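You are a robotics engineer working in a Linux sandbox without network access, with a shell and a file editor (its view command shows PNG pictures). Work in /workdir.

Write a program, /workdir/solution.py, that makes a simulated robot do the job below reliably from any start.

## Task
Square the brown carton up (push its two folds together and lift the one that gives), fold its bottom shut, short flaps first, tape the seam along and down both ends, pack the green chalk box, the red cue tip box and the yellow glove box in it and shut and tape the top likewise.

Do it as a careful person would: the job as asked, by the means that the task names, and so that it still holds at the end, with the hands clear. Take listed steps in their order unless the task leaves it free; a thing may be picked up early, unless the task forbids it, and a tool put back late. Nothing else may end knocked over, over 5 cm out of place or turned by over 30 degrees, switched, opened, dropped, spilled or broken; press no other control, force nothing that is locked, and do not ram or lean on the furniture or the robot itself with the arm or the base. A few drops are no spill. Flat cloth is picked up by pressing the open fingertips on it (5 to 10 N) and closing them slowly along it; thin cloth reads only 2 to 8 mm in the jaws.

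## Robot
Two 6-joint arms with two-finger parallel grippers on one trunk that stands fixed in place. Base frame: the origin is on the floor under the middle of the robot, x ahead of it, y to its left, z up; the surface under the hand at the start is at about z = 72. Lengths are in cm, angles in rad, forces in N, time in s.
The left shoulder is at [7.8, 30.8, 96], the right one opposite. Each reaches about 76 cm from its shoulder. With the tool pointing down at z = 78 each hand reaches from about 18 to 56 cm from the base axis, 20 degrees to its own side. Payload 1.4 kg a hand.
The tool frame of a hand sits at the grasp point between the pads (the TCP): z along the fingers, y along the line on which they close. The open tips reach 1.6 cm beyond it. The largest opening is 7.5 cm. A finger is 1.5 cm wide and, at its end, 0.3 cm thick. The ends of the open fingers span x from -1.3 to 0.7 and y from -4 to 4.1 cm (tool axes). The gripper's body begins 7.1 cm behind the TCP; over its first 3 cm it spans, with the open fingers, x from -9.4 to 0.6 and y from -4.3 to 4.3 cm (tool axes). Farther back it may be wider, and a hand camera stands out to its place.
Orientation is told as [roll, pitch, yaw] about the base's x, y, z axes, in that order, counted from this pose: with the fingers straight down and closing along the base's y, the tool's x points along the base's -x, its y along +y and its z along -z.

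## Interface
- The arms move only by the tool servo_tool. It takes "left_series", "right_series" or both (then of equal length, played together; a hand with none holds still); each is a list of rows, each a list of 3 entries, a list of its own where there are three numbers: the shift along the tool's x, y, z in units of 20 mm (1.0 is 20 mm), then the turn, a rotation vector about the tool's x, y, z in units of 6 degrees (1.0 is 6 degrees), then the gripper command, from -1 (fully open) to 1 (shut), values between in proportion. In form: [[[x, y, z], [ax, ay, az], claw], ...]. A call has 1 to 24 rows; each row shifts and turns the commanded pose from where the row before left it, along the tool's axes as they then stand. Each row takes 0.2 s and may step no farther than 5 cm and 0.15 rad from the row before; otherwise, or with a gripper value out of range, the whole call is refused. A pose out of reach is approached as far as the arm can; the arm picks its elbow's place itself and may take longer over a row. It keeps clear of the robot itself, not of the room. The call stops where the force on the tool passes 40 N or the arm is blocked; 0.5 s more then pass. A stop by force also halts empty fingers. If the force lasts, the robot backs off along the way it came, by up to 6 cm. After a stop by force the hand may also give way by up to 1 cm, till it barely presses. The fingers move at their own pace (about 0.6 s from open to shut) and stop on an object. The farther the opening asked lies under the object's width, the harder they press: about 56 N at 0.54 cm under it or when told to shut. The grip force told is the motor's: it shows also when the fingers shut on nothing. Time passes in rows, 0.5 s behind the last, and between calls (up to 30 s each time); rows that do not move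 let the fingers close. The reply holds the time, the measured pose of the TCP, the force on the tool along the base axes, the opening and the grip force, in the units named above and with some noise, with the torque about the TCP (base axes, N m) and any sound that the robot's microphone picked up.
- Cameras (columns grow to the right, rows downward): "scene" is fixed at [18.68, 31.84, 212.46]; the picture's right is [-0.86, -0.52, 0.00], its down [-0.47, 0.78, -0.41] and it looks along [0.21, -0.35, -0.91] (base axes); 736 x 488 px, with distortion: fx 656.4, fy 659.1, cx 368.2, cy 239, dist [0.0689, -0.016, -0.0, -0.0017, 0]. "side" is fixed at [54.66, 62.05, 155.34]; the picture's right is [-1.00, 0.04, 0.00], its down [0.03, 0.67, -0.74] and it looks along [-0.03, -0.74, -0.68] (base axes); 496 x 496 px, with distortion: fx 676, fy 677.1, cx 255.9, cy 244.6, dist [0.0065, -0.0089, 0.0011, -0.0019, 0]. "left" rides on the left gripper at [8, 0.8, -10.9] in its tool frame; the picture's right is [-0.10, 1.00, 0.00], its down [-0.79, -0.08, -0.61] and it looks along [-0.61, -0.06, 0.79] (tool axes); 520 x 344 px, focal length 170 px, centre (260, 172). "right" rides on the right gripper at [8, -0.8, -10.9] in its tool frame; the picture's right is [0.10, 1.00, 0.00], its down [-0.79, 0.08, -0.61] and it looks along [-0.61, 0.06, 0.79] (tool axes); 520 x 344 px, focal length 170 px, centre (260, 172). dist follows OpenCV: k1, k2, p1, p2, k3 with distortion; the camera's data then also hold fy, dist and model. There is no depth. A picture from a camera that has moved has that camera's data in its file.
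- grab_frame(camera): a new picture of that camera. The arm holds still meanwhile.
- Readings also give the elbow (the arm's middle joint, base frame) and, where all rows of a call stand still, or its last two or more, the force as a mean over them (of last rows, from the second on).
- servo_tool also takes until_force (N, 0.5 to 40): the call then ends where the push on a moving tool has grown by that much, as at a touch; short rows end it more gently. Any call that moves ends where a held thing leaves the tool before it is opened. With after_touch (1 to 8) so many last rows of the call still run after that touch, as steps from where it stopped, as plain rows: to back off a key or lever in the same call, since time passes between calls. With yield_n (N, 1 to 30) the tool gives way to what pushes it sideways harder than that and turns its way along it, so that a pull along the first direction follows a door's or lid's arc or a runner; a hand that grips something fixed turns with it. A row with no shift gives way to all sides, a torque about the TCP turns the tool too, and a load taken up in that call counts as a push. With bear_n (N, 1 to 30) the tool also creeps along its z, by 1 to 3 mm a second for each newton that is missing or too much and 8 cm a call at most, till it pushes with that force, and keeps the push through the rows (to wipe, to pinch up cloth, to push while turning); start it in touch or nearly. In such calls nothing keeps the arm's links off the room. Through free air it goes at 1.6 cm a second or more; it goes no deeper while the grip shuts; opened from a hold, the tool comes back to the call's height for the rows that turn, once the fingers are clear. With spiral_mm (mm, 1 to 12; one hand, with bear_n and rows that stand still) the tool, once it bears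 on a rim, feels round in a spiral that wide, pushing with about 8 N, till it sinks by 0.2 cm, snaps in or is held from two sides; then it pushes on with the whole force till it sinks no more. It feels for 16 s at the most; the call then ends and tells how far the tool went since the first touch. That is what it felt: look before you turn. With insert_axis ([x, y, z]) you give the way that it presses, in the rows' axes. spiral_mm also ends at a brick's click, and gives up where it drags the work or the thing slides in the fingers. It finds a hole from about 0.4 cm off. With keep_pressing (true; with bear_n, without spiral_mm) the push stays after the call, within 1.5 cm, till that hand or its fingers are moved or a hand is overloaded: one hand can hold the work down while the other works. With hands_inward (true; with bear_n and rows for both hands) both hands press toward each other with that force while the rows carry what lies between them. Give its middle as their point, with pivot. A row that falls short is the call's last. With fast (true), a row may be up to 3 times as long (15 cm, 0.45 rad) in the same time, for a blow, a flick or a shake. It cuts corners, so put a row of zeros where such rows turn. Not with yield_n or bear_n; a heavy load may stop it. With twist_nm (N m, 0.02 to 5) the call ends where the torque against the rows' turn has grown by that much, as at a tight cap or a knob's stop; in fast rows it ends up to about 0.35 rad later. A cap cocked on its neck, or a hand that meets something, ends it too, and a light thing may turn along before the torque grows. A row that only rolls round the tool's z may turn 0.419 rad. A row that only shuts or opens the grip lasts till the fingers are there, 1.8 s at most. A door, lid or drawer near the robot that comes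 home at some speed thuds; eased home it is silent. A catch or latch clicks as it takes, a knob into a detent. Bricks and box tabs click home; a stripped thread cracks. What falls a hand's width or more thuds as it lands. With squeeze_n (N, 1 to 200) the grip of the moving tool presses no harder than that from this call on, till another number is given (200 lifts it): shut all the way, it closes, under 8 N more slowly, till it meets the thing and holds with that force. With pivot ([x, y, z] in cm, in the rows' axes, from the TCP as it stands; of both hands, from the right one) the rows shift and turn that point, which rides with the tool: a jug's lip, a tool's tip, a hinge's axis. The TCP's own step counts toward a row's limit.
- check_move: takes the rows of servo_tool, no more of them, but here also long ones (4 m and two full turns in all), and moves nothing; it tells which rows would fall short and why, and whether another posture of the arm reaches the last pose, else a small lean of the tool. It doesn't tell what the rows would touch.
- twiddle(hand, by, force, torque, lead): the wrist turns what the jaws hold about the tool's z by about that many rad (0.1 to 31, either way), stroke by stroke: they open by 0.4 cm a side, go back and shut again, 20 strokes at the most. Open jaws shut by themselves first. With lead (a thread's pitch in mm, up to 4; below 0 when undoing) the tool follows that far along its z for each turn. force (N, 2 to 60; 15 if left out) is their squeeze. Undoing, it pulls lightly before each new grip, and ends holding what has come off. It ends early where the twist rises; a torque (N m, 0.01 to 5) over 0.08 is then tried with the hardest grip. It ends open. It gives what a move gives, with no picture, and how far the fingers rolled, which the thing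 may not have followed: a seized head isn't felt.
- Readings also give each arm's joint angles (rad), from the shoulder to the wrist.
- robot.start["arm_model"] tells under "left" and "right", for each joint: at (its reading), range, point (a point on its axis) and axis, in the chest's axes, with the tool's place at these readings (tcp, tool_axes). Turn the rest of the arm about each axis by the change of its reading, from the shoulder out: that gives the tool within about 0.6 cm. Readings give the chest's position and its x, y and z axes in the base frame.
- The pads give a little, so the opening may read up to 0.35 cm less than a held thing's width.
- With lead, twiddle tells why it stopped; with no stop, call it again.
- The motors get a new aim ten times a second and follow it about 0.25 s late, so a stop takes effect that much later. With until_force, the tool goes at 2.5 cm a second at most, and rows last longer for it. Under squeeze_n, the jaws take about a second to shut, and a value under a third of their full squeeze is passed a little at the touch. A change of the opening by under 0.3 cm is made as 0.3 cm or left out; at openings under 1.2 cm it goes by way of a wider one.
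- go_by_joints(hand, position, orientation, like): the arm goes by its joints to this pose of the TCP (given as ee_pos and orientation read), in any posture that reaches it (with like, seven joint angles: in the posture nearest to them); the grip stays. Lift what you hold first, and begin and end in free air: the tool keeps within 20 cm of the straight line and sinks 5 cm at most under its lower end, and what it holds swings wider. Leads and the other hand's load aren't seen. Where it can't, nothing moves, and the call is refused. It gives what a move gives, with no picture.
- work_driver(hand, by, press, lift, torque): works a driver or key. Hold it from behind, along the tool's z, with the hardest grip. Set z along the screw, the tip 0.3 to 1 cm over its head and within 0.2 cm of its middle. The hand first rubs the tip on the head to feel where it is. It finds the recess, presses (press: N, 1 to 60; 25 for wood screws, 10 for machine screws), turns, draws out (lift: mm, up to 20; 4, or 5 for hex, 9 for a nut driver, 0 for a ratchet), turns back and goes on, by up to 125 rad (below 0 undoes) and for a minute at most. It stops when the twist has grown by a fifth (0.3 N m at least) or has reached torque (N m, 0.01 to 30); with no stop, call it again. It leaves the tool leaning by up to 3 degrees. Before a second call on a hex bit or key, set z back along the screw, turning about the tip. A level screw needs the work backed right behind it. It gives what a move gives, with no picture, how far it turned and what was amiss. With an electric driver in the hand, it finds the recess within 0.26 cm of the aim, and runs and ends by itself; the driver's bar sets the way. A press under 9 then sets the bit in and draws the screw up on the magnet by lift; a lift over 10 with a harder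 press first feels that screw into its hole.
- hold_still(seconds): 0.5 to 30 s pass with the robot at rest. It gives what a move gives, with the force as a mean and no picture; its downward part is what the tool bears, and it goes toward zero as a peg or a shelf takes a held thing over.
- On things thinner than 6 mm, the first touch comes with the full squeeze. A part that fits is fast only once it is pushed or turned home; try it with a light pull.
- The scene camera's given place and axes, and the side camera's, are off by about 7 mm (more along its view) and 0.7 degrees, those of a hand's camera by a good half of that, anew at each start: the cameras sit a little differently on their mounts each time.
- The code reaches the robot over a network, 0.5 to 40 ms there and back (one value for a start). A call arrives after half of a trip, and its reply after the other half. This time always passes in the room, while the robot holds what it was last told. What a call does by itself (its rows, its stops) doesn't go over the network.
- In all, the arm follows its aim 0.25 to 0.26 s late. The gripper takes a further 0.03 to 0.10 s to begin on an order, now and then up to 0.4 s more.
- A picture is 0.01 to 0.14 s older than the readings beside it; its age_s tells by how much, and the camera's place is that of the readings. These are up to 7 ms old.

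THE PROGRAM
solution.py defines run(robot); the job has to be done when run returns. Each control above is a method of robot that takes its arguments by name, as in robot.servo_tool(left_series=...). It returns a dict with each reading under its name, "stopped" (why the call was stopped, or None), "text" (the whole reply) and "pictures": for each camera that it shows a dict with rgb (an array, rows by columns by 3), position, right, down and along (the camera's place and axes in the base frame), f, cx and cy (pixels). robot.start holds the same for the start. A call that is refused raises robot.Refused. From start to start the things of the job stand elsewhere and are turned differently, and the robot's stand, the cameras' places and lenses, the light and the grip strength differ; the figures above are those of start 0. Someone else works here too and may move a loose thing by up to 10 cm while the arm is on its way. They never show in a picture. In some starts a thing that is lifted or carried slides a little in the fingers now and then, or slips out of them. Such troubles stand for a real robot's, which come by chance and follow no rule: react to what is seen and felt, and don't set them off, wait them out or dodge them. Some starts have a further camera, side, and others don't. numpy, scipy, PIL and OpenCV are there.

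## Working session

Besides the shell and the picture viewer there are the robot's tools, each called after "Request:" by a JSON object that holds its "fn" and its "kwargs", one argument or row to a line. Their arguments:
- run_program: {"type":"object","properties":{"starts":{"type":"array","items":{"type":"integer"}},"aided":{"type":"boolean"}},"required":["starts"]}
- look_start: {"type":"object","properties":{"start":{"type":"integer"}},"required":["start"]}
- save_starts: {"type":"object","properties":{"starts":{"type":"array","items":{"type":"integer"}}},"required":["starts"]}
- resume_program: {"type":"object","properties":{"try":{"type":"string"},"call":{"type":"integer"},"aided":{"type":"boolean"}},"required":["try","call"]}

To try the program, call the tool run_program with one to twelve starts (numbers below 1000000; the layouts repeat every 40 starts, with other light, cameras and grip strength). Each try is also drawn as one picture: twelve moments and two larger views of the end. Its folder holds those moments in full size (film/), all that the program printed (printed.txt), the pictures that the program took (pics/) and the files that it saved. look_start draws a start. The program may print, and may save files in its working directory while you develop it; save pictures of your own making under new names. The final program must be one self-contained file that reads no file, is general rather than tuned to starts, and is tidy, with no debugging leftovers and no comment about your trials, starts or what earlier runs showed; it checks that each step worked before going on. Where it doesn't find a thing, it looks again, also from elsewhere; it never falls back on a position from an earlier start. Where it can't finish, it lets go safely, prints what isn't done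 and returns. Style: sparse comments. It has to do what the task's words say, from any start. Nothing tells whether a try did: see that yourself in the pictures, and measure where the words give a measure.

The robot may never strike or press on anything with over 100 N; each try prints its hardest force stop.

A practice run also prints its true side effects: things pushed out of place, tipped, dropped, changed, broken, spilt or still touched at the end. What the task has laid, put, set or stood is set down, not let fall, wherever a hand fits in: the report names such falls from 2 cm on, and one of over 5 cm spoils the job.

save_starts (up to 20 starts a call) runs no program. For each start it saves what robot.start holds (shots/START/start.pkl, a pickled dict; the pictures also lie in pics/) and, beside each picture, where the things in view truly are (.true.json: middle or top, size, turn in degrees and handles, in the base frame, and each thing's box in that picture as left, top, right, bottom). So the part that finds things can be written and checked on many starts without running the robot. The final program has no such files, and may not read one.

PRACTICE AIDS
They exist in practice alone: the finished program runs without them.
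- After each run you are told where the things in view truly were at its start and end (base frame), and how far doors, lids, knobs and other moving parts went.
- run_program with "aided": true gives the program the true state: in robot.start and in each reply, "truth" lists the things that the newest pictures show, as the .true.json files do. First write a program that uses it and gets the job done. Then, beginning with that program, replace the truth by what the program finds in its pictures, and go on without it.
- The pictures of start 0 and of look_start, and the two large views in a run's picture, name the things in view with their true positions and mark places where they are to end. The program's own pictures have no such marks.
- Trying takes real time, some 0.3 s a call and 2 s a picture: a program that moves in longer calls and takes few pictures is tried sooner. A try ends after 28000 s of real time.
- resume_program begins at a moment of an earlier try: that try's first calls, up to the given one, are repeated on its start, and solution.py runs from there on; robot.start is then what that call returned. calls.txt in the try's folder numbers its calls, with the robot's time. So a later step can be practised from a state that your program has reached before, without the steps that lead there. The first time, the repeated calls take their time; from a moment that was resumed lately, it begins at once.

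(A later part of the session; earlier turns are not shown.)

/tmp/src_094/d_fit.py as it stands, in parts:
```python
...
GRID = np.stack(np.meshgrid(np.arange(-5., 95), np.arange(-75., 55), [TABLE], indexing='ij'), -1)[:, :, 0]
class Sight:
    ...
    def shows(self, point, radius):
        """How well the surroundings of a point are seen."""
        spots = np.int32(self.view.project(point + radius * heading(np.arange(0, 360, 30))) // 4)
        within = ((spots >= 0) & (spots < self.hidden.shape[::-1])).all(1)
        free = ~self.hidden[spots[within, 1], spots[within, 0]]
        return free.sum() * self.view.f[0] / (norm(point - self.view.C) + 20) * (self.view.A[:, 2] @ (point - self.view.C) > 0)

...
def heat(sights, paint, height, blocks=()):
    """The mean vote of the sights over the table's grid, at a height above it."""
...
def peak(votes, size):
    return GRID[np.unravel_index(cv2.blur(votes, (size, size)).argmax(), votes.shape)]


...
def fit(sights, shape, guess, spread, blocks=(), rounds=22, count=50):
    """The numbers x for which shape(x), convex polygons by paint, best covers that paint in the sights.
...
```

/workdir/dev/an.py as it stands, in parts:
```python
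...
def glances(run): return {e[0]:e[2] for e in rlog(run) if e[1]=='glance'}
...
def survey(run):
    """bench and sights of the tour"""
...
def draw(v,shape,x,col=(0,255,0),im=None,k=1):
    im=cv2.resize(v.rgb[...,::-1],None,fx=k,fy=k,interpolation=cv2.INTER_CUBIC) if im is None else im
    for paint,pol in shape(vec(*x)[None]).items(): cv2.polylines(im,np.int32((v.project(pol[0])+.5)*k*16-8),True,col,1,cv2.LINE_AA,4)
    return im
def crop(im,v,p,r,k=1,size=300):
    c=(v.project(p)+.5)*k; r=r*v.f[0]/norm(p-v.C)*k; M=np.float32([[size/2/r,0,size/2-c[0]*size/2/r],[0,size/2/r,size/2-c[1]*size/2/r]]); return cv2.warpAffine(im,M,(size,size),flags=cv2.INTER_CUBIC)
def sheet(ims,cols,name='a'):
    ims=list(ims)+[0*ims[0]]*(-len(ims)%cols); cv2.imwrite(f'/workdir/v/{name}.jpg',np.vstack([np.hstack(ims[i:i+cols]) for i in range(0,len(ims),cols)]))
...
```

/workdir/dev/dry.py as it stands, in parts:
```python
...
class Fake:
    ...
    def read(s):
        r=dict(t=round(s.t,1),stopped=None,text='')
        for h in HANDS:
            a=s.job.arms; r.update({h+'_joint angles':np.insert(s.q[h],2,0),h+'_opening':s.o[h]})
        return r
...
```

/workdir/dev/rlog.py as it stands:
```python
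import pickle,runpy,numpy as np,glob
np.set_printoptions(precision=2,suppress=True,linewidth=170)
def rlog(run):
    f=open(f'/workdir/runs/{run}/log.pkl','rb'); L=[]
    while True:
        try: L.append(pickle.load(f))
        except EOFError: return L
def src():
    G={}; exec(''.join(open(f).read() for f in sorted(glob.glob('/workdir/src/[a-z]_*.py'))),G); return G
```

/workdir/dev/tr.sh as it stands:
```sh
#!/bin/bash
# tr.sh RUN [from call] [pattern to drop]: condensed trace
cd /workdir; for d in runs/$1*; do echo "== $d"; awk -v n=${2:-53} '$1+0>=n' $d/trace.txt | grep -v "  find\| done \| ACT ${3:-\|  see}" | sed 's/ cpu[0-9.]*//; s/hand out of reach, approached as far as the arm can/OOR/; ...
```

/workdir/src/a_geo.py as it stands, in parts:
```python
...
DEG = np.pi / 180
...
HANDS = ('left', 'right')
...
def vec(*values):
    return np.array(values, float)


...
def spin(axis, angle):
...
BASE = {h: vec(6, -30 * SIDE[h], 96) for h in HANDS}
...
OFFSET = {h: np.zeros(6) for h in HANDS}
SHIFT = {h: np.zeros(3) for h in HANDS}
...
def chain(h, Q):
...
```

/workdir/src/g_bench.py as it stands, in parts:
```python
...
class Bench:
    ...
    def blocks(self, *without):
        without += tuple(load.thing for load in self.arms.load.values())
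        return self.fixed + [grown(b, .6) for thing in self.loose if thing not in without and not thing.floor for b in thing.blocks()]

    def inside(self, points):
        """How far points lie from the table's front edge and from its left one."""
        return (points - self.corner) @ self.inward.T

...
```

View /workdir/runs/105_start96/film.png

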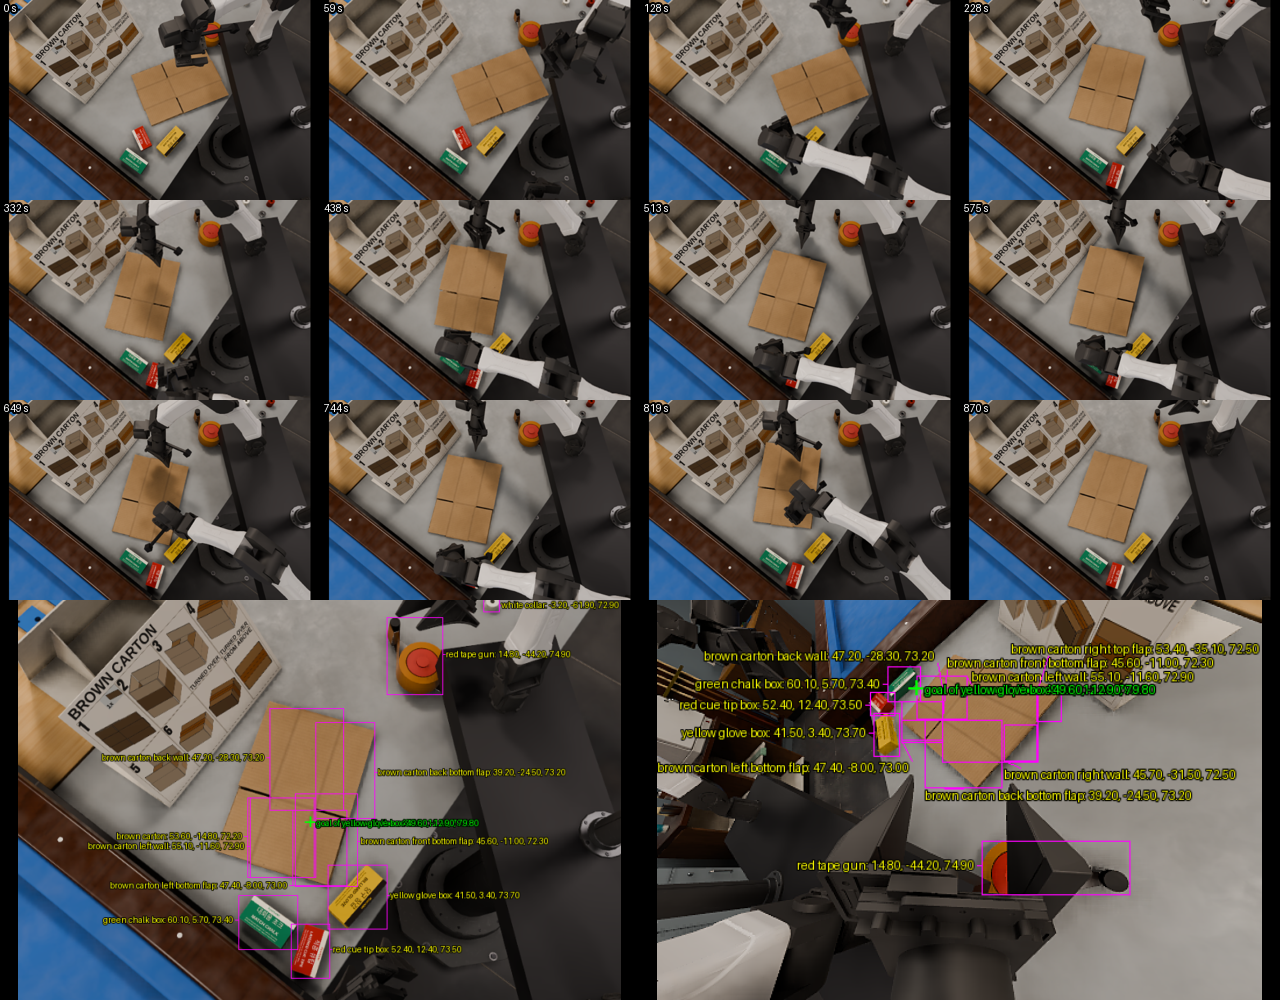

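```bash
cd /workdir; cat > dev/sq5.py <<'E'
from an import *
import re,sys
for run in sys.argv[1:]:
    L=rlog(run); tr=open(f'/workdir/runs/{run}/trace.txt').read().split('\n'); G_=glances(run)
    for k,l in enumerate(tr):
        if 'ACT squaring' not in l: continue
        a=int(l.split()[0]); e_=next(m for m in tr[k+1:] if 'done' in m or 'TROUBLE' in m); b=int(e_.split()[0]); g=G_[max(n for n in G_ if n<=a)]
        OFFSET.update(g['OFFSET']); SHIFT.update(g['SHIFT'])
        f=g['T']['brown carton']; A=spin(2,f['yaw']*DEG); after=G_[min(n for n in G_ if n>b)]['T']['brown carton back wall']['now']
        S=[(e[0],e[2]) for e in L if e[1]=='state' and a<e[0]<=b]; s=''
        for h in HANDS:
            c=chain(h,S[1][1][h][4]); R=A.T@c.R; s+=' %s r%d z%+.2f,%+.2f dn x%+.2f y%+.2f'%(h[0],norm((c.P-BASE[h])[:2]),R[0,2],R[1,2],-R[2,0],-R[2,1])
        print(run[9:],a,'%3.0f'%(180-after),s,'SHOVESTOP' if b-a==3 else 'stop' if 'limit' in e_ else '')
E
dev/py dev/sq5.py 103_start8{0,1,2,3,9} 103_start9{0,1,2} 105_start{84,88,93,94,95,96,98,99,100,101} | awk '!s[$1$3$4$5$7$8$16$17]++' | cut -c1-120
```

```text
80 102   5  l r50 z+0.64,+0.29 dn x+0.38 y+0.59 r r19 z-0.24,-0.49 dn x-0.53 y-0.14 
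80 128  10  l r50 z+0.68,+0.44 dn x+0.57 y+0.58 r r20 z-0.34,-0.48 dn x-0.54 y-0.24 
80 169  55  l r61 z+0.43,+0.55 dn x+0.45 y+0.53 r r26 z-0.57,-0.16 dn x-0.25 y-0.54 stop
81 73  36  l r57 z+0.71,+0.38 dn x+0.39 y+0.70 r r31 z-0.39,-0.15 dn x-0.37 y-0.18 
82 75   7  l r48 z+0.57,+0.39 dn x+0.13 y+0.68 r r31 z-0.58,-0.01 dn x-0.48 y-0.32 stop
82 104   2  l r51 z+0.56,+0.40 dn x+0.42 y+0.55 r r35 z-0.56,-0.17 dn x-0.50 y-0.30 
82 148  11  l r50 z+0.54,+0.44 dn x+0.12 y+0.69 r r29 z-0.58,-0.02 dn x-0.39 y-0.43 
82 175  15  l r51 z+0.54,+0.43 dn x+0.11 y+0.68 r r30 z-0.55,-0.17 dn x-0.49 y-0.31 SHOVESTOP
82 196  15  l r50 z+0.55,+0.41 dn x+0.12 y+0.67 r r30 z-0.58,-0.17 dn x-0.50 y-0.34 SHOVESTOP
82 232  17  l r51 z+0.55,+0.43 dn x+0.14 y+0.68 r r31 z-0.58,-0.01 dn x-0.38 y-0.44 
83 59  35  l r56 z+0.24,+0.50 dn x+0.45 y+0.32 r r21 z-0.37,-0.32 dn x-0.39 y-0.30 
89 92   8  l r51 z+0.55,+0.60 dn x+0.43 y+0.70 r r15 z-0.33,-0.49 dn x-0.59 y-0.06 
89 119   9  l r50 z+0.60,+0.37 dn x+0.25 y+0.66 r r17 z-0.45,-0.34 dn x-0.49 y-0.27 
89 146   9  l r47 z+0.33,+0.23 dn x+0.11 y+0.39 r r17 z-0.47,-0.17 dn x-0.43 y-0.24 
89 202  33  l r49 z+0.62,+0.33 dn x+0.05 y+0.70 r r17 z-0.46,-0.33 dn x-0.55 y-0.12 
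90 59  38  l r60 z+0.46,+0.68 dn x+0.60 y+0.56 r r26 z-0.48,+0.00 dn x+0.21 y-0.43 
91 61   8  l r56 z+0.58,+0.57 dn x+0.38 y+0.72 r r17 z-0.17,-0.49 dn x-0.52 y-0.04 
91 89  10  l r55 z+0.60,+0.53 dn x+0.38 y+0.71 r r18 z-0.27,-0.48 dn x-0.53 y-0.15 
91 115  11  l r53 z+0.61,+0.32 dn x+0.06 y+0.68 r r19 z-0.37,-0.34 dn x-0.47 y-0.18 
91 155  35  l r57 z+0.35,+0.59 dn x+0.44 y+0.52 r r19 z-0.38,-0.33 dn x-0.47 y-0.19 
92 73  35  l r63 z+0.34,+0.60 dn x+0.50 y+0.48 r r35 z-0.57,+0.01 dn x-0.46 y-0.34 
84 73  38  l r60 z+0.45,+0.54 dn x+0.56 y+0.42 r r25 z-0.48,-0.33 dn x-0.51 y-0.29 
88 121  37  l r58 z+0.25,+0.64 dn x+0.60 y+0.33 r r26 z-0.58,+0.00 dn x-0.48 y-0.34 
93 88   5  l r50 z+0.49,+0.48 dn x+0.28 y+0.62 r r22 z-0.57,-0.17 dn x-0.49 y-0.34 stop
93 117   2  l r46 z+0.33,+0.43 dn x+0.35 y+0.42 r r26 z-0.58,-0.17 dn x-0.58 y-0.17 
93 157  37  l r49 z+0.57,+0.41 dn x+0.46 y+0.54 r r26 z-0.58,+0.16 dn x-0.38 y-0.46 
94 105  36  l r46 z+0.48,+0.49 dn x+0.43 y+0.53 r r18 z-0.49,-0.16 dn x-0.45 y-0.25 
95 136   2  l r47 z+0.32,+0.60 dn x+0.49 y+0.47 r r21 z-0.37,-0.33 dn x-0.46 y-0.17 SHOVESTOP
95 180   2  l r47 z+0.52,+0.44 dn x+0.44 y+0.53 r r21 z-0.36,-0.33 dn x-0.46 y-0.17 SHOVESTOP
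95 215  34  l r51 z+0.46,+0.51 dn x+0.44 y+0.53 r r20 z-0.47,-0.33 dn x-0.39 y-0.42 
96 109  21  l r62 z+0.39,+0.57 dn x+0.36 y+0.59 r r38 z-0.58,+0.02 dn x-0.47 y-0.34 
96 165   6  l r62 z+0.42,+0.56 dn x+0.37 y+0.59 r r39 z-0.57,+0.00 dn x-0.54 y-0.17 stop
96 205  12  l r59 z+0.37,+0.40 dn x+0.35 y+0.42 r r37 z-0.57,+0.01 dn x-0.36 y-0.44 stop
96 244   5  l r61 z+0.35,+0.60 dn x+0.50 y+0.47 r r35 z-0.56,-0.00 dn x-0.46 y-0.33 SHOVESTOP
96 265   5  l r61 z+0.38,+0.57 dn x+0.35 y+0.59 r r36 z-0.56,+0.00 dn x-0.54 y-0.18 SHOVESTOP
96 286  12  l r61 z+0.38,+0.57 dn x+0.35 y+0.59 r r37 z-0.57,-0.00 dn x-0.35 y-0.45 SHOVESTOP
96 307  13  l r61 z+0.40,+0.56 dn x+0.36 y+0.59 r r38 z-0.57,-0.01 dn x-0.47 y-0.33 SHOVESTOP
96 356   6  l r61 z+0.43,+0.55 dn x+0.35 y+0.60 r r39 z-0.56,+0.00 dn x-0.53 y-0.18 stop
96 397   2  l r60 z+0.42,+0.55 dn x+0.36 y+0.59 r r39 z-0.48,-0.01 dn x-0.46 y-0.13 SHOVESTOP
96 418  13  l r60 z+0.42,+0.55 dn x+0.36 y+0.59 r r39 z-0.56,+0.01 dn x-0.46 y-0.33 stop
96 456   2  l r61 z+0.37,+0.58 dn x+0.49 y+0.47 r r36 z-0.58,+0.01 dn x-0.55 y-0.18 SHOVESTOP
98 88   2  l r55 z+0.48,+0.65 dn x+0.43 y+0.69 r r26 z-0.58,-0.01 dn x+0.23 y-0.53 
98 114  37  l r54 z+0.48,+0.49 dn x+0.10 y+0.68 r r25 z-0.56,-0.16 dn x+0.23 y-0.54 
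99 73  38  l r55 z+0.42,+0.54 dn x+0.56 y+0.40 r r19 z-0.37,-0.33 dn x-0.46 y-0.17 
100 73  36  l r51 z+0.51,+0.46 dn x+0.12 y+0.68 r r23 z-0.57,+0.01 dn x-0.47 y-0.33 
101 59  35  l r58 z+0.27,+0.47 dn x+0.44 y+0.32 r r28 z-0.56,-0.17 dn x-0.49 y-0.32 
```

```bash
cd /workdir; grep -h TROUBLE runs/105_start{93,94,95,98,99,100,101,88}/trace.txt | grep -v slipped | sed -E 's/the force on the tool passed its limit//; s/\(the readings[^)]*\)//' | cut -c1-175; dev/tr.sh 105_start94 0 '\|XX' | tail -14 | cut -c1-150
```

```text
  97   194  TROUBLE stopped in row 7 (right hand):  at 40 N ; the commanded pose is now the measured one @ play:460 < play:2545 < move:487 < arc:1214 < act:1234 < act:2572 < p
 127   254  TROUBLE the folds do not give @ act:1237 < act:2572 < perform:2064 < perform:2574 < step:2069 < act:2302
 256   485  TROUBLE the tape gun is not to be seen @ look:1969 < act:2376
 280   522  TROUBLE the tape gun is not to be seen @ look:1969 < act:2376
 304   558  TROUBLE the tape gun is not to be seen @ look:1969 < act:2376
 328   594  TROUBLE the tape gun is not to be seen @ look:1969 < act:2376
 139   284  TROUBLE stopped in row 10 (left hand):  at 40 N ; the commanded pose is now the measured one @ play:460 < play:2545 < move:487 < act:1223 < act:2572 < perform:2064
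 162   315  TROUBLE stopped in row 9 (left hand):  at 40 N ; the commanded pose is now the measured one @ play:460 < play:2545 < move:487 < act:1223 < act:2572 < perform:2064 
 183   344  TROUBLE stopped in row 8 (left hand):  at 40 N ; the commanded pose is now the measured one @ play:460 < play:2545 < move:487 < act:1223 < act:2572 < perform:2064 
  98   204  TROUBLE the folds do not give @ act:1237 < act:2572 < perform:2064 < perform:2574 < step:2069 < act:2302
 530  1022  TROUBLE the yellow box has not gone in @ lower_in:2430 < act:2448
 556  1063  TROUBLE the yellow box has not gone in @ lower_in:2430 < act:2448
 675  1250  TROUBLE a flap does not go down @ bend:1389 < act:1507 < act:2572 < perform:2064 < perform:2574 < step:2069 < act:2361
 489   973  TROUBLE stopped in row 21 (right hand):  at 54 N ; the commanded pose is now the measured one @ play:460 < play:2545 < move:487 < press_and_drag:1615 < act:1733 < 
 280 522 see tape gun None [5.6 -20.9 -13.1] err [-2.7 18.4 46.9] z2.9 tilt0 f0.73/0.1 f0.00/0.0
 280 522 TROUBLE the tape gun is not to be seen
 289 538 see carton off0.1 [44.3 -5.1 150.8 0.1 92.0 92.0 56.6 51.5] err [-0.1 0.2 -0.2 0.7 1.5 -0.1 4.2 -0.7] z12.6 tilt90 f0.93/2.9
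 294 544 see tape gun None [5.6 -20.9 -13.1] err [-2.7 18.4 46.9] z2.9 tilt0 f0.71/0.1 f0.00/0.0
 299 552 see tape gun None [5.6 -20.9 -13.1] err [-2.7 18.4 46.9] z2.9 tilt0 f0.64/0.1 f0.00/0.0
 304 558 see tape gun None [5.6 -20.9 -13.1] err [-2.7 18.4 46.9] z2.9 tilt0 f0.71/0.1 f0.00/0.0
 304 558 TROUBLE the tape gun is not to be seen
 313 574 see carton off0.0 [44.3 -5.1 150.8 0.9 92.0 92.0 56.0 50.9] err [-0.1 0.2 -0.2 1.4 1.5 -0.1 3.6 -1.3] z12.6 tilt90 f0.93/2.9
 318 581 see tape gun None [5.6 -20.9 -13.1] err [-2.7 18.4 46.9] z2.9 tilt0 f0.74/0.1 f0.00/0.0
 323 587 see tape gun None [5.6 -20.9 -13.1] err [-2.7 18.4 46.9] z2.9 tilt0 f0.64/0.1 f0.00/0.0
 328 594 see tape gun None [5.6 -20.9 -13.1] err [-2.7 18.4 46.9] z2.9 tilt0 f0.71/0.1 f0.00/0.0
 328 594 TROUBLE the tape gun is not to be seen
 337 610 see carton off0.1 [44.3 -5.0 150.7 0.5 92.0 92.0 56.6 50.1] err [-0.1 0.3 -0.3 1.1 1.5 -0.1 4.2 -2.1] z12.6 tilt90 f0.93/2.9
 337 610 STOPPED the tape gun is not to be seen
```

```bash
cd /workdir; grep -E "gun" runs/105_start94/trace.txt | head -8 | cut -c1-150; grep -h "find tape gun" runs/10[35]_start*/trace.txt | cut -c18-120; grep -n -A32 "^class Gun" src/e_things.py; cat src/d_fit.py
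```

```text
  54    89   find tape gun [5.6 -20.9 -13.1] err [-2.7 18.4 46.9] z2.9 tilt0 f0.58/0.9
 246   471   see tape gun None [5.6 -20.9 -13.1] err [-2.7 18.4 46.9] z2.9 tilt0 f0.66/0.1 f0.00/0.0 cpu5.0
 251   478   see tape gun None [5.6 -20.9 -13.1] err [-2.7 18.4 46.9] z2.9 tilt0 f0.67/0.1 f0.00/0.0 cpu4.7
 256   485   see tape gun None [5.6 -20.9 -13.1] err [-2.7 18.4 46.9] z2.9 tilt0 f0.68/0.1 f0.00/0.0 cpu4.7
 256   485  TROUBLE the tape gun is not to be seen @ look:1969 < act:2376
 270   508   see tape gun None [5.6 -20.9 -13.1] err [-2.7 18.4 46.9] z2.9 tilt0 f0.76/0.1 f0.00/0.0 cpu5.0
 275   515   see tape gun None [5.6 -20.9 -13.1] err [-2.7 18.4 46.9] z2.9 tilt0 f0.74/0.1 f0.00/0.0 cpu5.1
 280   522   see tape gun None [5.6 -20.9 -13.1] err [-2.7 18.4 46.9] z2.9 tilt0 f0.73/0.1 f0.00/0.0 cpu4.9
 tape gun [21.1 -50.2 -20.8] err [-0.2 -0.4 0.2] z2.9 tilt0 f0.65/4.1
 tape gun [24.9 -48.1 -45.5] err [-0.3 -0.0 0.5] z2.9 tilt0 f0.68/4.0
 tape gun [22.6 -26.8 -45.8] err [-0.3 -0.2 -0.8] z2.9 tilt0 f0.61/4.4
 tape gun [18.3 -45.0 -36.9] err [-0.7 -0.2 0.1] z2.9 tilt0 f0.66/3.3
 tape gun [19.7 -49.3 -44.9] err [-0.1 0.1 1.1] z2.9 tilt0 f0.60/3.8
 tape gun [31.6 -44.7 -36.6] err [0.1 0.4 0.4] z2.9 tilt0 f0.69/4.8
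 tape gun [15.6 -40.5 -46.4] err [-0.2 0.4 -1.4] z2.9 tilt0 f0.58/3.4
 tape gun [19.6 -46.0 -40.0] err [-0.5 -0.1 0.0] z2.9 tilt0 f0.67/3.5
 tape gun [14.3 -36.2 -50.3] err [-0.7 0.2 0.7] z2.9 tilt0 f0.63/3.4
 tape gun [21.4 -36.9 -41.6] err [0.1 0.6 -0.6] z2.9 tilt0 f0.61/4.4
 tape gun [20.3 -51.0 -63.9] err [-0.1 -0.3 0.1] z2.9 tilt0 f0.57/3.6
 tape gun [18.4 -38.7 -54.9] err [-0.2 0.2 -1.9] z2.9 tilt0 f0.68/3.4
 tape gun [13.7 -32.6 -23.3] err [-1.0 0.0 -0.3] z2.9 tilt0 f0.73/3.3
 tape gun [5.6 -20.9 -13.1] err [-2.7 18.4 46.9] z2.9 tilt0 f0.58/0.9
 tape gun [22.7 -48.2 -40.1] err [0.2 -0.0 -0.1] z2.9 tilt0 f0.62/3.4
 tape gun [17.6 -45.8 -40.0] err [-0.6 0.1 -0.0] z2.9 tilt0 f0.64/3.4
 tape gun [32.9 -43.2 -63.5] err [0.1 0.1 0.5] z2.9 tilt0 f0.72/4.3
 tape gun [15.8 -43.0 -53.2] err [-0.8 -0.0 -0.2] z2.9 tilt0 f0.67/3.4
86:class Gun(Thing):
87-    """It lies on its side; its axes start under the roll's middle, with x toward the nose."""
88-    name, paint, spread, height, across, least = 'tape gun', 'roll', (1, 1, 5), 4, 10, .25
89-    turns = 0, -12, 12, -24, 24
90-
91-    @staticmethod
92-    def middle(x):
93-        return x[..., :2] + (spin(2, x[..., 2] * DEG) @ vec(-3.7, -.9, 0))[..., :2]
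94-
95-    def near(self, x, far, turned):
96-        return norm(self.middle(self.x) - self.middle(x)) < far and abs(self.x[2] - x[2]) < turned
97-
98-    def parts(self):
99-        return [block(2.8 * Z, 5.4 * heading(a), 3.1 * heading(a + 90), 2.8 * Z) for a in (0, 60, 120)] + [
100-            block(vec(7.4, -4.9, 2.9), 4.2 * X, 2.2 * Y, 2.9 * Z),
101-            block(vec(7, -1.4, 2.9), 5.6 * heading(-50), heading(40), 2.9 * Z), block(vec(-12.2, -2.6, 2.2), 6.9 * X, Y, 2.2 * Z)]
102-
103-    def rim(self):
104-        return np.vstack([5.4 * heading(np.arange(0, 360, 30)), np.linspace([-6, -2.6, 0], [-19.1, -2.6, 0], 5),
105-                          vec([0, 0, 0], [4.3, -6.5, 0], [7.8, -7, 0], [11.6, -7, 0], [11.6, -4.5, 0], [8.9, -2.3, 0], [6.5, .6, 0])])
106-
107-    def shape(self, x):
108-        return {paint: posed(x, pieces) for paint, pieces in GUN_PAINTS.items()}
109-
110-
111-class Carton(Thing):
112-    """Made of sheets, each given by its middle and two half edges."""
113-    name, paint, least, upright, taped = 'carton', 'brown', .55, False, False
114-
115-    def parts(self):
116-        return [block(m, a, b, .2 * unit(np.cross(a, b))) for m, a, b in zip(*(s[0] for s in self.sheets(self.x[None])))]
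117-
118-    def shape(self, x):

# ---------------------------------------------------------------- finding things

# Hue (degrees), its tolerance and half the usual saturation.
PAINTS = {'brown': (44.5, 10.5, .19), 'yellow': (22, 12, .2), 'red': (85, 11, .25), 'green': (-63, 22, .14),
          'tape': (40, 12, .5)}
GRID = np.stack(np.meshgrid(np.arange(-5., 95), np.arange(-75., 55), [TABLE], indexing='ij'), -1)[:, :, 0]


class Sight:
    """What the pixels of a view speak for: from -1 (against) to 1 (for), and 0 where something is in the way."""

    def __init__(self, view, white):
        self.view, self.maps, hulls = view, {}, []
        for h, (angles, width, held) in view.arms.items():
            c = chain(h, angles + OFFSET[h])
            body = skin(c, width, held)
            hulls += ([body[norm(body[:, :3] - view.C, axis=1) > 6] + [0, 0, 0, .25], links(c)] if h == view.camera
                      else [body + [0, 0, 0, .6], hull(c)])
        hulls, blocks = np.vstack(hulls), [grown(b, .4) for b in TRUNK]
        rows, columns = view.rgb.shape[:2]
        pixels = np.stack(np.meshgrid(np.arange(1.5, columns, 4), np.arange(1.5, rows, 4)), -1)
        self.rays = (view.rays(pixels.reshape(-1, 2)) @ view.A.T).reshape(*pixels.shape[:2], 3)
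        away = hulls[:, :3] - view.C
        far = norm(away, axis=1)
        wide = np.sqrt(np.maximum(1 - ((hulls[:, 3] + .015 * far) / far) ** 2, 0))
        self.hidden = (self.rays @ unit(away[wide > 0]).T > wide[wide > 0]).any(-1) | (self.depth(blocks) < np.inf)
        r, g, b = np.moveaxis(cv2.GaussianBlur(view.rgb.astype(np.float32), (0, 0), .6) / np.float32(unit(white) * 3 ** .5), -1, 0)
        self.level = (r + g + b) / 3
        self.hue, self.strength = np.arctan2(r - g, g - b) / DEG, np.hypot(r - g, g - b) / (self.level + 10)
        middle = self.depth([block(vec(36, -5, TABLE), 18 * X, 28 * Y, .1 * Z)]) < np.inf
        plain = self.level[self.shown(self.hidden | ~middle) & (self.strength < .08)]
        self.level /= np.percentile(plain, 75) if len(plain) > 200 else white.mean()

    def depth(self, blocks):
        found = np.full(self.rays.shape[:2], np.inf)
        for b in blocks:
            dual = np.linalg.inv(b[1:])
            start, pace = (self.view.C - b[0]) @ dual, self.rays @ dual + 1e-9
            enter, leave = ((-np.sign(pace) - start) / pace).max(-1), ((np.sign(pace) - start) / pace).min(-1)
            found = np.where(np.maximum(enter, 0) < leave, np.minimum(found, enter), found)
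        return found

    def shown(self, hidden):
        return cv2.resize(np.float32(hidden), self.level.shape[::-1]) < .3

    def shows(self, point, radius):
        """How well the surroundings of a point are seen."""
        spots = np.int32(self.view.project(point + radius * heading(np.arange(0, 360, 30))) // 4)
        within = ((spots >= 0) & (spots < self.hidden.shape[::-1])).all(1)
        free = ~self.hidden[spots[within, 1], spots[within, 0]]
        return free.sum() * self.view.f[0] / (norm(point - self.view.C) + 20) * (self.view.A[:, 2] @ (point - self.view.C) > 0)

    def likeness(self, paint):
        if paint == 'table':
            return np.minimum(2 - self.strength / .07, (self.level - .52) / .1)
        if paint == 'dark':
            return (.5 - self.level) / .12
        if paint == 'roll':
            return np.max([self.likeness('tape'), self.likeness('red'), np.minimum(self.likeness('brown'), 0)], 0)
        hue, tolerance, half = PAINTS[paint]
        value = np.minimum(2 * self.strength / half - 2, (tolerance - abs(self.hue - hue)) / 3)
        label = np.minimum(np.maximum(self.level - 1.1, .4 - self.level) / .1 - 1, 0)
        return np.where(self.strength < .2, np.maximum(value, label), value) if paint in BOXES else value

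    def map(self, paint, blocks=(), far=1e3):
        """Blocks nearer than `far` hide what is sought; those behind it may look like it, and so count less."""
        if paint not in self.maps:
            self.maps[paint] = np.clip(self.likeness(paint), -1, 1).astype(np.float32)
        depth = self.depth(blocks)
        votes = self.maps[paint] * self.shown(self.hidden | (depth < far))
        return np.where(self.shown(depth < np.inf), votes, np.minimum(votes, .3 * votes))


def heat(sights, paint, height, blocks=()):
    """The mean vote of the sights over the table's grid, at a height above it."""
    total, count = 0, .5
    for sight in sights:
        where = np.float32(sight.view.project(GRID + height * Z))
        vote = cv2.remap(sight.map(paint, blocks), where, None, cv2.INTER_LINEAR)
        total, count = total + vote, count + (vote != 0)
    return np.float32(total / count)


def peak(votes, size):
    return GRID[np.unravel_index(cv2.blur(votes, (size, size)).argmax(), votes.shape)]


Fit = namedtuple('Fit', 'x fill seen score')


def fit(sights, shape, guess, spread, blocks=(), rounds=22, count=50):
    """The numbers x for which shape(x), convex polygons by paint, best covers that paint in the sights.

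    Also gives the balance of the votes inside the outline, and in how many views' worth it is seen."""
    rng, guess, spread = np.random.default_rng(0), vec(*guess), vec(*spread)
    first = shape(guess[None])
    middle, layers = np.mean([polygons[0].mean((0, 1)) for polygons in first.values()], 0), []
    for sight in sights:
        far = norm(middle - sight.view.C)
        if (middle - sight.view.C) @ sight.view.A[:, 2] > .4 * far:
            layers += [(sight.view, paint, sight.map(paint, blocks, far), far / sight.view.f[0]) for paint in first]

    def cover(corners, votes):
        low = np.clip(corners.min((0, 1)) // 16, 0, votes.shape[::-1])
        part = votes[low[1]:max(corners[..., 1].max() // 16 + 2, 0), low[0]:max(corners[..., 0].max() // 16 + 2, 0)]
        mask = np.zeros(part.shape, np.uint8)
        for polygon in np.int32(corners - 16 * low) if part.size else ():
            cv2.fillConvexPoly(mask, polygon, 1, cv2.LINE_8, 4)
        return part[mask.view(bool)]

    mean, cov = guess, np.diag(spread ** 2)
    for k in range(rounds):
        tries = mean + rng.normal(size=(count * (3 if k < 2 else 1), len(mean))) @ np.linalg.cholesky(cov).T
        drawn, score = shape(tries), -.3 * (((tries - guess) / spread) ** 2).sum(1)
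        for view, paint, votes, scale in layers:
            score += [cover(corners, votes).sum() * scale * .2 for corners in np.int32(16 * view.project(drawn[paint]))]
        best = tries[np.argsort(-score)[:count // 5]]
        step, mean = best - mean, best.mean(0)
        cov = .45 * cov + .55 * (.3 * step.T @ step / len(best) + .7 * np.cov(best.T)) + 1e-6 * np.diag(spread ** 2)
    drawn, total, shown, seen = shape(mean[None]), 0, 1e-6, 0
    for view, paint, votes, scale in layers:
        corners = view.project(drawn[paint][0])
        inside = cover(np.int32(16 * corners), votes)
        total, shown = total + np.sign(inside).sum() * scale, shown + np.count_nonzero(inside) * scale
        seen += np.count_nonzero(inside) / max(cv2.contourArea(cv2.convexHull(np.float32(corners.reshape(-1, 2)))), 1)
    return Fit(mean, total / shown, seen / len(first), score.max())


def posed(x, points):
    """Points of a thing whose first three numbers are its x, y and turn."""
    R = spin(2, x[:, 2] * DEG)
    return np.c_[x[:, :2], np.full(len(x), TABLE)][:, None, None] + points @ np.swapaxes(R, 1, 2)[:, None]


def faces(middle, size):
    corners = SIGNS[:, 1:] * size / 2 + middle
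    return corners[[[1, 3, 7, 5], [0, 1, 3, 2], [4, 5, 7, 6], [0, 1, 5, 4], [2, 3, 7, 6]]]


def disc(middle, radius):
    """A level disc as four-cornered pieces."""
    rim = middle + radius * heading(np.arange(18) * 20)
    return rim[[[i, i + 1, 16 - i, 17 - i] for i in range(8)]]


BOXES = {'green': vec(10.5, 5.4, 2.8), 'red': vec(9, 5, 3), 'yellow': vec(12, 5.6, 3.4)}


def table_corner(sights):
    """The table's near left corner, and the direction that leads away from its front edge."""
    votes = np.max([heat(sights, paint, 0) for paint in ('table', 'brown', 'green', 'yellow')], 0)
    near = (norm(GRID[..., :2] - [42, 8], axis=-1) < 36) & (GRID[..., 0] > 16)
    cells, votes = GRID[near], votes[near]

    def loss(x):
        inside = (cells - [x[0], x[1], TABLE]) @ np.array([heading(x[2]), heading(x[2] - 90)]).T
        return -votes @ (1 + np.tanh(inside)).prod(1)

    x = min((minimize(loss, [45, y, -45], method='Powell') for y in (10, 25)), key=lambda found: found.fun).x
    return vec(x[0], x[1], TABLE), heading(x[2])


def leaflet(points):
    """The blocks of the tent-shaped leaflet, from the spots on its face."""
    points = points[(points[:, 2] > TABLE + 5) & (points[:, 2] < TABLE + 27) & (norm(points[:, :2], axis=1) < 110)]
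    best = 0, None, None
    for angle in np.arange(-90, 0, .5):
        foot = points @ heading(angle) - .364 * (points[:, 2] - TABLE)
        counts, edges = np.histogram(foot, 400, (0, 100))
        counts = np.convolve(counts, np.ones(5), 'same')
        best = max(best, (counts.max(), angle, abs(foot - edges[counts.argmax()]) < .9), key=lambda b: b[0])
    if best[0] < 100:
        return []
    away, along, face = heading(best[1]), heading(best[1] + 90), points[best[2]]
    middle = (np.median(face @ away - .364 * (face[:, 2] - TABLE)) * away + TABLE * Z
              + np.percentile(face @ along, [1.5, 98.5]).mean() * along)
    slope = 13.25 * Z + 4.82 * away
    back = 4 * unit(np.cross(slope, along)) * np.sign(np.cross(slope, along) @ away)
    return [block(middle + slope + back, 22 * along, slope, back), block(middle + 15 * away + 13.25 * Z, 22 * along, 5 * away, 13.25 * Z)]
```

```bash
cd /workdir; cat dev/an.py | cut -c1-200 | head -60
```

```text
import sys,os,pickle,glob,re; sys.path.insert(0,'/workdir/dev')
os.environ['OMP_NUM_THREADS']=os.environ['OPENBLAS_NUM_THREADS']='1'
from rlog import src,rlog
import numpy as np
GG=src(); globals().update(GG)
np.set_printoptions(precision=2,suppress=True,linewidth=190)
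class Loader(pickle.Unpickler):
    def persistent_load(s,k): return None if k=='robot' else GG[k]
def ck(run,n):
    f=[f for f in sorted(glob.glob(f'/workdir/runs/{run}/ck*.pkl')) if int(f[-8:-4])<=n][-1]
    d=Loader(open(f,'rb')).load(); OFFSET.update(d['OFFSET']); SHIFT.update(d['SHIFT']); return d
def calls(run): return {e[0]:e for e in rlog(run) if e[1] not in('view','glance','state')}
def q(r,h): return np.delete(r[h+'_joint angles'],2)
def views(run,L=None):
    out={}
    for e in L or rlog(run):
        if e[1]=='view': v=View.__new__(View); v.__dict__.update(e[2]); v.rgb=cv2.imdecode(v.rgb,1); out[e[0]]=v
    return out
def moves(run,a,b,hands=HANDS,frame_=None):
    """tip positions after calls a..b in a frame (origin, axes)"""
    ck(run,a); C=calls(run); o,A=frame_ or (0*Z,np.eye(3))
    for n in range(a,b+1):
        if n in C and 'left_joint angles' in C[n][3]:
            r=C[n][3]; s=''
            for h in hands: c=chain(h,q(r,h)+OFFSET[h]); s+=' %s tip%s F%s w%.1f'%(h[0],(c.P+c.R@TIP-o)@A,np.round(vec(*r[h+'_force'])@A),r[h+'_opening'])
            print(n,'%.0f'%r['t'],s)
    for h in hands: print(h,'z',c.R[:,2]@A if h==hands[-1] else chain(h,q(r,h)+OFFSET[h]).R[:,2]@A,'x',chain(h,q(r,h)+OFFSET[h]).R[:,0]@A)
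def glances(run): return {e[0]:e[2] for e in rlog(run) if e[1]=='glance'}
def flatframe(run,n):
    f=glances(run)[n]['T']['brown carton']; return vec(*f['centre'][:2],72),spin(2,f['yaw']*DEG)
def survey(run):
    """bench and sights of the tour"""
    d=ck(run,max(n for n in [int(f[-8:-4]) for f in glob.glob(f'/workdir/runs/{run}/ck*.pkl')] if n<60)); b=d['job'].bench; V=list(views(run).values())[:23]
    for v in V: v.C,v.A=v.told; OFFSET0={h:OFFSET[h].copy() for h in HANDS}
    S={h:SHIFT[h].copy() for h in HANDS}
    for v in V:
        if v.camera in HANDS:
            h=v.camera; at,axes=b.eyes.mount[h]; C,A=v.told; v.told=C,A
        v.C,v.A=b.eyes.locate(v,b.eyes.fix[v.camera])
    return d,b,[Sight(v,b.white[v.camera]) for v in V]
def draw(v,shape,x,col=(0,255,0),im=None,k=1):
    im=cv2.resize(v.rgb[...,::-1],None,fx=k,fy=k,interpolation=cv2.INTER_CUBIC) if im is None else im
    for paint,pol in shape(vec(*x)[None]).items(): cv2.polylines(im,np.int32((v.project(pol[0])+.5)*k*16-8),True,col,1,cv2.LINE_AA,4)
    return im
def crop(im,v,p,r,k=1,size=300):
    c=(v.project(p)+.5)*k; r=r*v.f[0]/norm(p-v.C)*k; M=np.float32([[size/2/r,0,size/2-c[0]*size/2/r],[0,size/2/r,size/2-c[1]*size/2/r]]); return cv2.warpAffine(im,M,(size,size),flags=cv2.INTER_CUBIC)
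def sheet(ims,cols,name='a'):
    ims=list(ims)+[0*ims[0]]*(-len(ims)%cols); cv2.imwrite(f'/workdir/v/{name}.jpg',np.vstack([np.hstack(ims[i:i+cols]) for i in range(0,len(ims),cols)]))
def gun_x(T): g=T['red tape gun']; return vec(*(vec(*g['centre'])+spin(2,g['yaw']*DEG)@[3.75,.85,0])[:2],g['yaw'])
def acts(run,name):
    out=[]
    for l in open(f'/workdir/runs/{run}/trace.txt'):
        if ' ACT '+name in l: out.append([int(l.split()[0])])
        elif out and len(out[-1])==1 and (' done ' in l or 'TROUBLE' in l): out[-1]+=[int(l.split()[0]),l.strip()[11:50]]
    return out
def why(h,stages,cost=0,top=1):
    """per-stage margins of the best candidate"""
    o=RATE(h,stages,cost,top); n=max(len(s.P) if s.P.ndim>1 else 1 for s in stages); i=o.index[0]; out=[]
    for s in stages:
        P,R=np.broadcast_to(s.P,(n,3))[i],np.broadcast_to(s.R,(n,3,3))[i]; Q,m=joints(h,P,R); c=chain(h,Q); L=Q+spring(h,c,s.force)
```

```bash
cd /workdir; cat > /tmp/a.py <<'E'
from an import *
d,b,S=survey('105_start94'); g=b.gun
back, along = np.moveaxis(b.inside(GRID), -1, 0); table = (back > 0) & (back < 42) & (along > 0)
where=table & (along > 45) & (GRID[..., 1] < -20) & (GRID[..., 0] > 7)
b.loose=[b.carton]; b.fixed=b.fixed[:-1]; blocks=b.blocks(g)[1:]
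H=heat(S,'roll',4,blocks); print(b.inside(vec(8.3,-39.3,72)), peak(np.where(where,H,np.float32(-1)),10))
print(np.int32(10*H[5:25:2,28:60:2])); print(np.int32(where[5:25:2,28:60:2]))
x=vec(8.3,-39.3,-60); at=vec(8.3,-39.3,76)
SS=sorted(S,key=lambda s:-s.shows(at,5))[:6]
g.x=x; print(fit(SS,g.shape,x,g.spread,blocks))
sheet([crop(draw(s.view,g.shape,x,k=2),s.view,at,18,2) for s in SS],6)
E
dev/py /tmp/a.py
```

```text
[23.23 73.12] [ 26. -26.  72.]
[[-7 -6 -4  0  0  0  0  0  0  0  0  0  0  0  0  0]
 [-8 -6 -3  0  0  0  0  0  0  0  0  0  0  0  0  0]
 [-8 -6  2  0  0  0  0  0  0  0  0  0  0  0  0  0]
 [-8 -6  0  0  0  0  0  0  0  0  0  0  0  0  0  0]
 [-4 -6  5  0  0  0  0  0  0  0  0  0  0  0  0  0]
 [-4  6  2  0  0  1  1  0  0  0  0  0  0 -6  0  0]
 [-7 -5  2 -1 -1  2  4  3  1 -2 -3 -6 -6 -2  0  0]
 [-6 -6 -3 -4 -1  2  5  0 -3 -7 -7 -7 -6 -1  0  0]
 [-9 -9 -9 -9 -8 -9 -9 -9 -8 -8 -4  0  0  0  0  0]
 [-9 -9 -9 -8 -9 -9 -9 -8 -7 -8 -2  0  0  0  0  0]]
[[0 0 0 0 0 0 0 0 0 0 0 0 0 0 0 0]
 [0 0 0 0 0 0 0 0 0 0 0 0 0 0 0 0]
 [0 0 0 0 0 0 0 0 0 0 0 0 0 0 0 0]
 [0 0 0 0 0 0 0 0 0 0 0 0 0 0 0 0]
 [1 1 1 1 1 1 1 1 1 1 1 1 1 1 0 0]
 [1 1 1 1 1 1 1 1 1 1 1 1 1 1 0 0]
 [1 1 1 1 1 1 1 1 1 1 1 1 1 1 0 0]
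 [1 1 1 1 1 1 1 1 1 1 1 1 1 1 0 0]
 [1 1 1 1 1 1 1 1 1 1 1 1 1 1 0 0]
 [1 1 1 1 1 1 1 1 1 1 1 1 1 1 0 0]]
Fit(x=array([  7.13, -38.65, -58.69]), fill=np.float64(0.45039723251208186), seen=np.float64(0.7574851424499185), score=np.float64(92.15567931502379))
```

View /workdir/v/a.jpg

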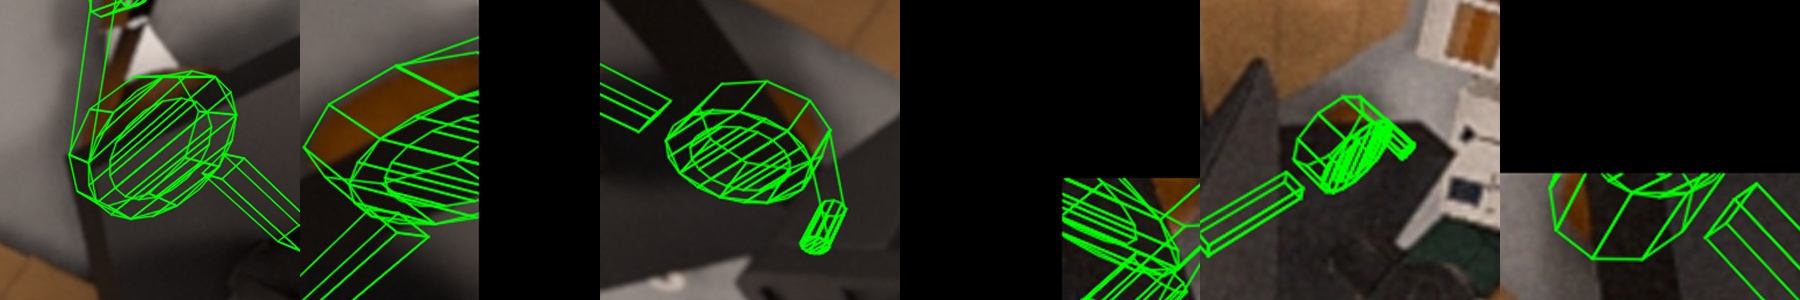

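```bash
cd /workdir; sed -n 1,200p dev/dry.py | cut -c1-210 | head -120
```

```text
"""dry.py starts...: the job on a kinematic robot; perception returns what the steps expect"""
import sys,time,traceback,os; sys.path.insert(0,'/workdir/dev')
os.environ['OMP_NUM_THREADS']=os.environ['OPENBLAS_NUM_THREADS']='1'
from rlog import src
import util,numpy as np,pickle
G=src(); globals().update(G)
class Fake:
    class Refused(Exception): pass
    def __init__(s,n):
        st,s.T=util.load(n); s.start=st; s.t=0; s.calls=0; s.warn={}; s.tag=''; s.sq={h:0 for h in HANDS}
        s.q={h:np.delete(st[h+'_joint angles'],2) for h in HANDS}; s.c={h:chain(h,s.q[h])[:2] for h in HANDS}; s.o={h:7.5 for h in HANDS}
    def read(s):
        r=dict(t=round(s.t,1),stopped=None,text='')
        for h in HANDS:
            a=s.job.arms; r.update({h+'_joint angles':np.insert(s.q[h],2,0),h+'_opening':s.o[h]})
        return r
    def servo_tool(s,left_series=None,right_series=None,**k):
        S={h:v for h,v in (('left',left_series),('right',right_series)) if v}; s.calls+=1
        for i in range(len(next(iter(S.values())))):
            for h,v in S.items():
                d,a,c=map(np.array,v[i]); p,R=s.c[h]
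                assert norm(d)*2<5 and norm(a)*6*DEG<.15,('row too long',h,i,d,a)
                s.c[h]=(p+R@d*2,R@Rotation.from_rotvec(a*6*DEG).as_matrix()); s.o[h]=float((1-c)*3.75); s.q[h],m=joints(h,*s.c[h])
                s.sq[h]=k.get('squeeze_n',s.sq[h] if s.o[h]==0 else 0)
                if s.o[h]==0 and s.sq[h] in (15,200): s.o[h]=5 if s.sq[h]==15 else 2
                for n,x in (('limit',10*m+.1),('guard',guard(h,s.q[h],s.o[h])+.5)):
                    if x<0: key=s.tag+' '+h[0]+n; s.warn[key]=min(s.warn.get(key,0),round(float(x),1))
            x=apart(*[hull(chain(h,s.q[h])) for h in HANDS]); s.t+=.2
            if x<-1 and os.environ.get('TB'): print(round(x,1),[(f.name,f.lineno) for f in traceback.extract_stack()[-6:-1]],s.q)
            if x<.3: key=s.tag+' arms'; s.warn[key]=min(s.warn.get(key,9),round(float(x),1))
        s.t+=.5; return s.read()
    def hold_still(s,seconds): s.t+=seconds; return s.read()
class Stuck(Exception): pass
def say(*a):
    if os.environ.get('TB'): traceback.print_exc(limit=-3)
    r=Fake.now; r.log.append('!'+str(a[-1])[-14:].replace(' ','_'))
    if sum(x[0]=='!' for x in r.log)==1: save(r.job,'%d_first'%r.n)
    if sum(x==r.log[-1] for x in r.log[-7:])>=3: raise Stuck(a[-1])
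G['print']=say
class Saver(pickle.Pickler):
    def persistent_id(s,o):
        if isinstance(o,type) and (G.get(o.__name__) is o and o.__module__ in('builtins',Job.__module__) and o.__name__ not in dir(__builtins__) or o is Fake): return o.__name__
class Loader(pickle.Unpickler):
    def persistent_load(s,k): return globals()[k]
def save(job,name):
    os.makedirs('/tmp/dry',exist_ok=True)
    with open('/tmp/dry/%s.pkl'%name,'wb') as f: Saver(f).dump(job)
def load(name):
    job=Loader(open('/tmp/dry/%s.pkl'%name,'rb')).load(); Fake.now=job.arms.robot; Fake.now.log=[]; return job
Arms.angles=lambda s,h: s.aim[h] if h in s.aim else np.delete(s.read[h+'_joint angles'],2)
Arms.reset=lambda s,h,f=Arms.reset:(f(s,h),s.unsure.update({h:False}))
edges=pickle.load(open('/workdir/dev/edges.pkl','rb')); edges[38]=vec(48,34,72),heading(-45)
def survey(b):
    r=b.arms.robot; T=r.T; c,e,t=util.flat(T); b.carton.x=vec(*c[:2],bearing(e),2); g=T['red tape gun']
    b.gun.x=vec(*(vec(*g['centre'])+spin(2,g['yaw']*DEG)@[3.75,.85,0])[:2],g['yaw'])
    for box in b.boxes: o=[v for k,v in T.items() if k.startswith(box.paint) and k.endswith('box')][0]; box.x=vec(*o['centre'][:2],o['yaw'])
    for h in HANDS: b.arms.glide(**{h:[TOUR[h][-1]]})
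    b.corner,away=edges[r.n]; L=T.get('carton leaflet'); tent=[]
    L=L or dict(yaw=-135,centre=b.corner+57*away+38*np.cross(away,Z))
    if L:
        w=heading(L['yaw']+90); al=np.cross(Z,w); mid=vec(*L['centre'][:2],TABLE)-9.64*w; slope=13.25*Z+4.82*w; back=4*unit(np.cross(slope,al)); back*=np.sign(back@w)
        tent=[block(mid+slope+back,22*al,slope,back),block(mid+15*w+13.25*Z,22*al,5*w,13.25*Z)]
    b.furnish(away,tent); b.loose=[b.carton,b.gun,*b.boxes]; b.fence()
Bench.survey=survey
def glance(b,thing,*a): b.arms.robot.pics+=3; return 0
def identify(b,*s): b.loose[b.loose.index(b.carton)]=b.carton=s[0]; b.look(b.carton)
Bench.identify=identify
Bench.glance=glance; Bench.tape_seen=lambda b,c:np.ones(6)
def perform(job,thing,planner,f=Job.perform):
    def p():
        plan=planner(); r=job.arms.robot; name=plan.act.__qualname__.split('.')[0]; name='packing' if name=='picking' and job.bench.carton.__dict__.get('upright') else name; r.tag=name
        r.log.append('%s%s:%.1f'%(name[:5] if 'fold' not in name[:4] else name[8:13],thing.name[0] if isinstance(thing,Box) else '',plan.room)); return plan
    return f(job,thing,p)
Job.perform=perform
def one(n,upto=99,first=0):
    if first: job=load('%d_%d'%(n,first)); r=Fake.now
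    else: r=Fake.now=Fake(n); r.n=n; r.log=[]; r.pics=0; job=r.job=Job(r); r.start=None
    t=time.time(); ok='ok'
    for i,(name,step) in list(enumerate(job.steps()))[first:upto]:
        r.tag=name; save(job,'%d_%d'%(n,i))
        try: step()
        except (Trouble,Stuck) as e: ok='FAIL %d %s: %s'%(i,name,e); break
        except Exception: ok='CRASH '+name+traceback.format_exc()[-600:]; break
    save(job,'%d_%s'%(n,min(upto,13) if ok=='ok' else 'fail'))
    print(n,ok,'t%.0f pics%d cpu%.0f'%(r.t,r.pics,time.time()-t),' '.join(r.log)[-200:] if ok!='ok' or os.environ.get('V') else ' '.join(x for x in r.log if x[0]=='!' or float(x.split(':')[1])<0),r.warn or '',f
if __name__=='__main__':
    for n in sys.argv[1:]: one(int(n),int(os.environ.get('UPTO',99)),int(os.environ.get('FROM',0)))
```

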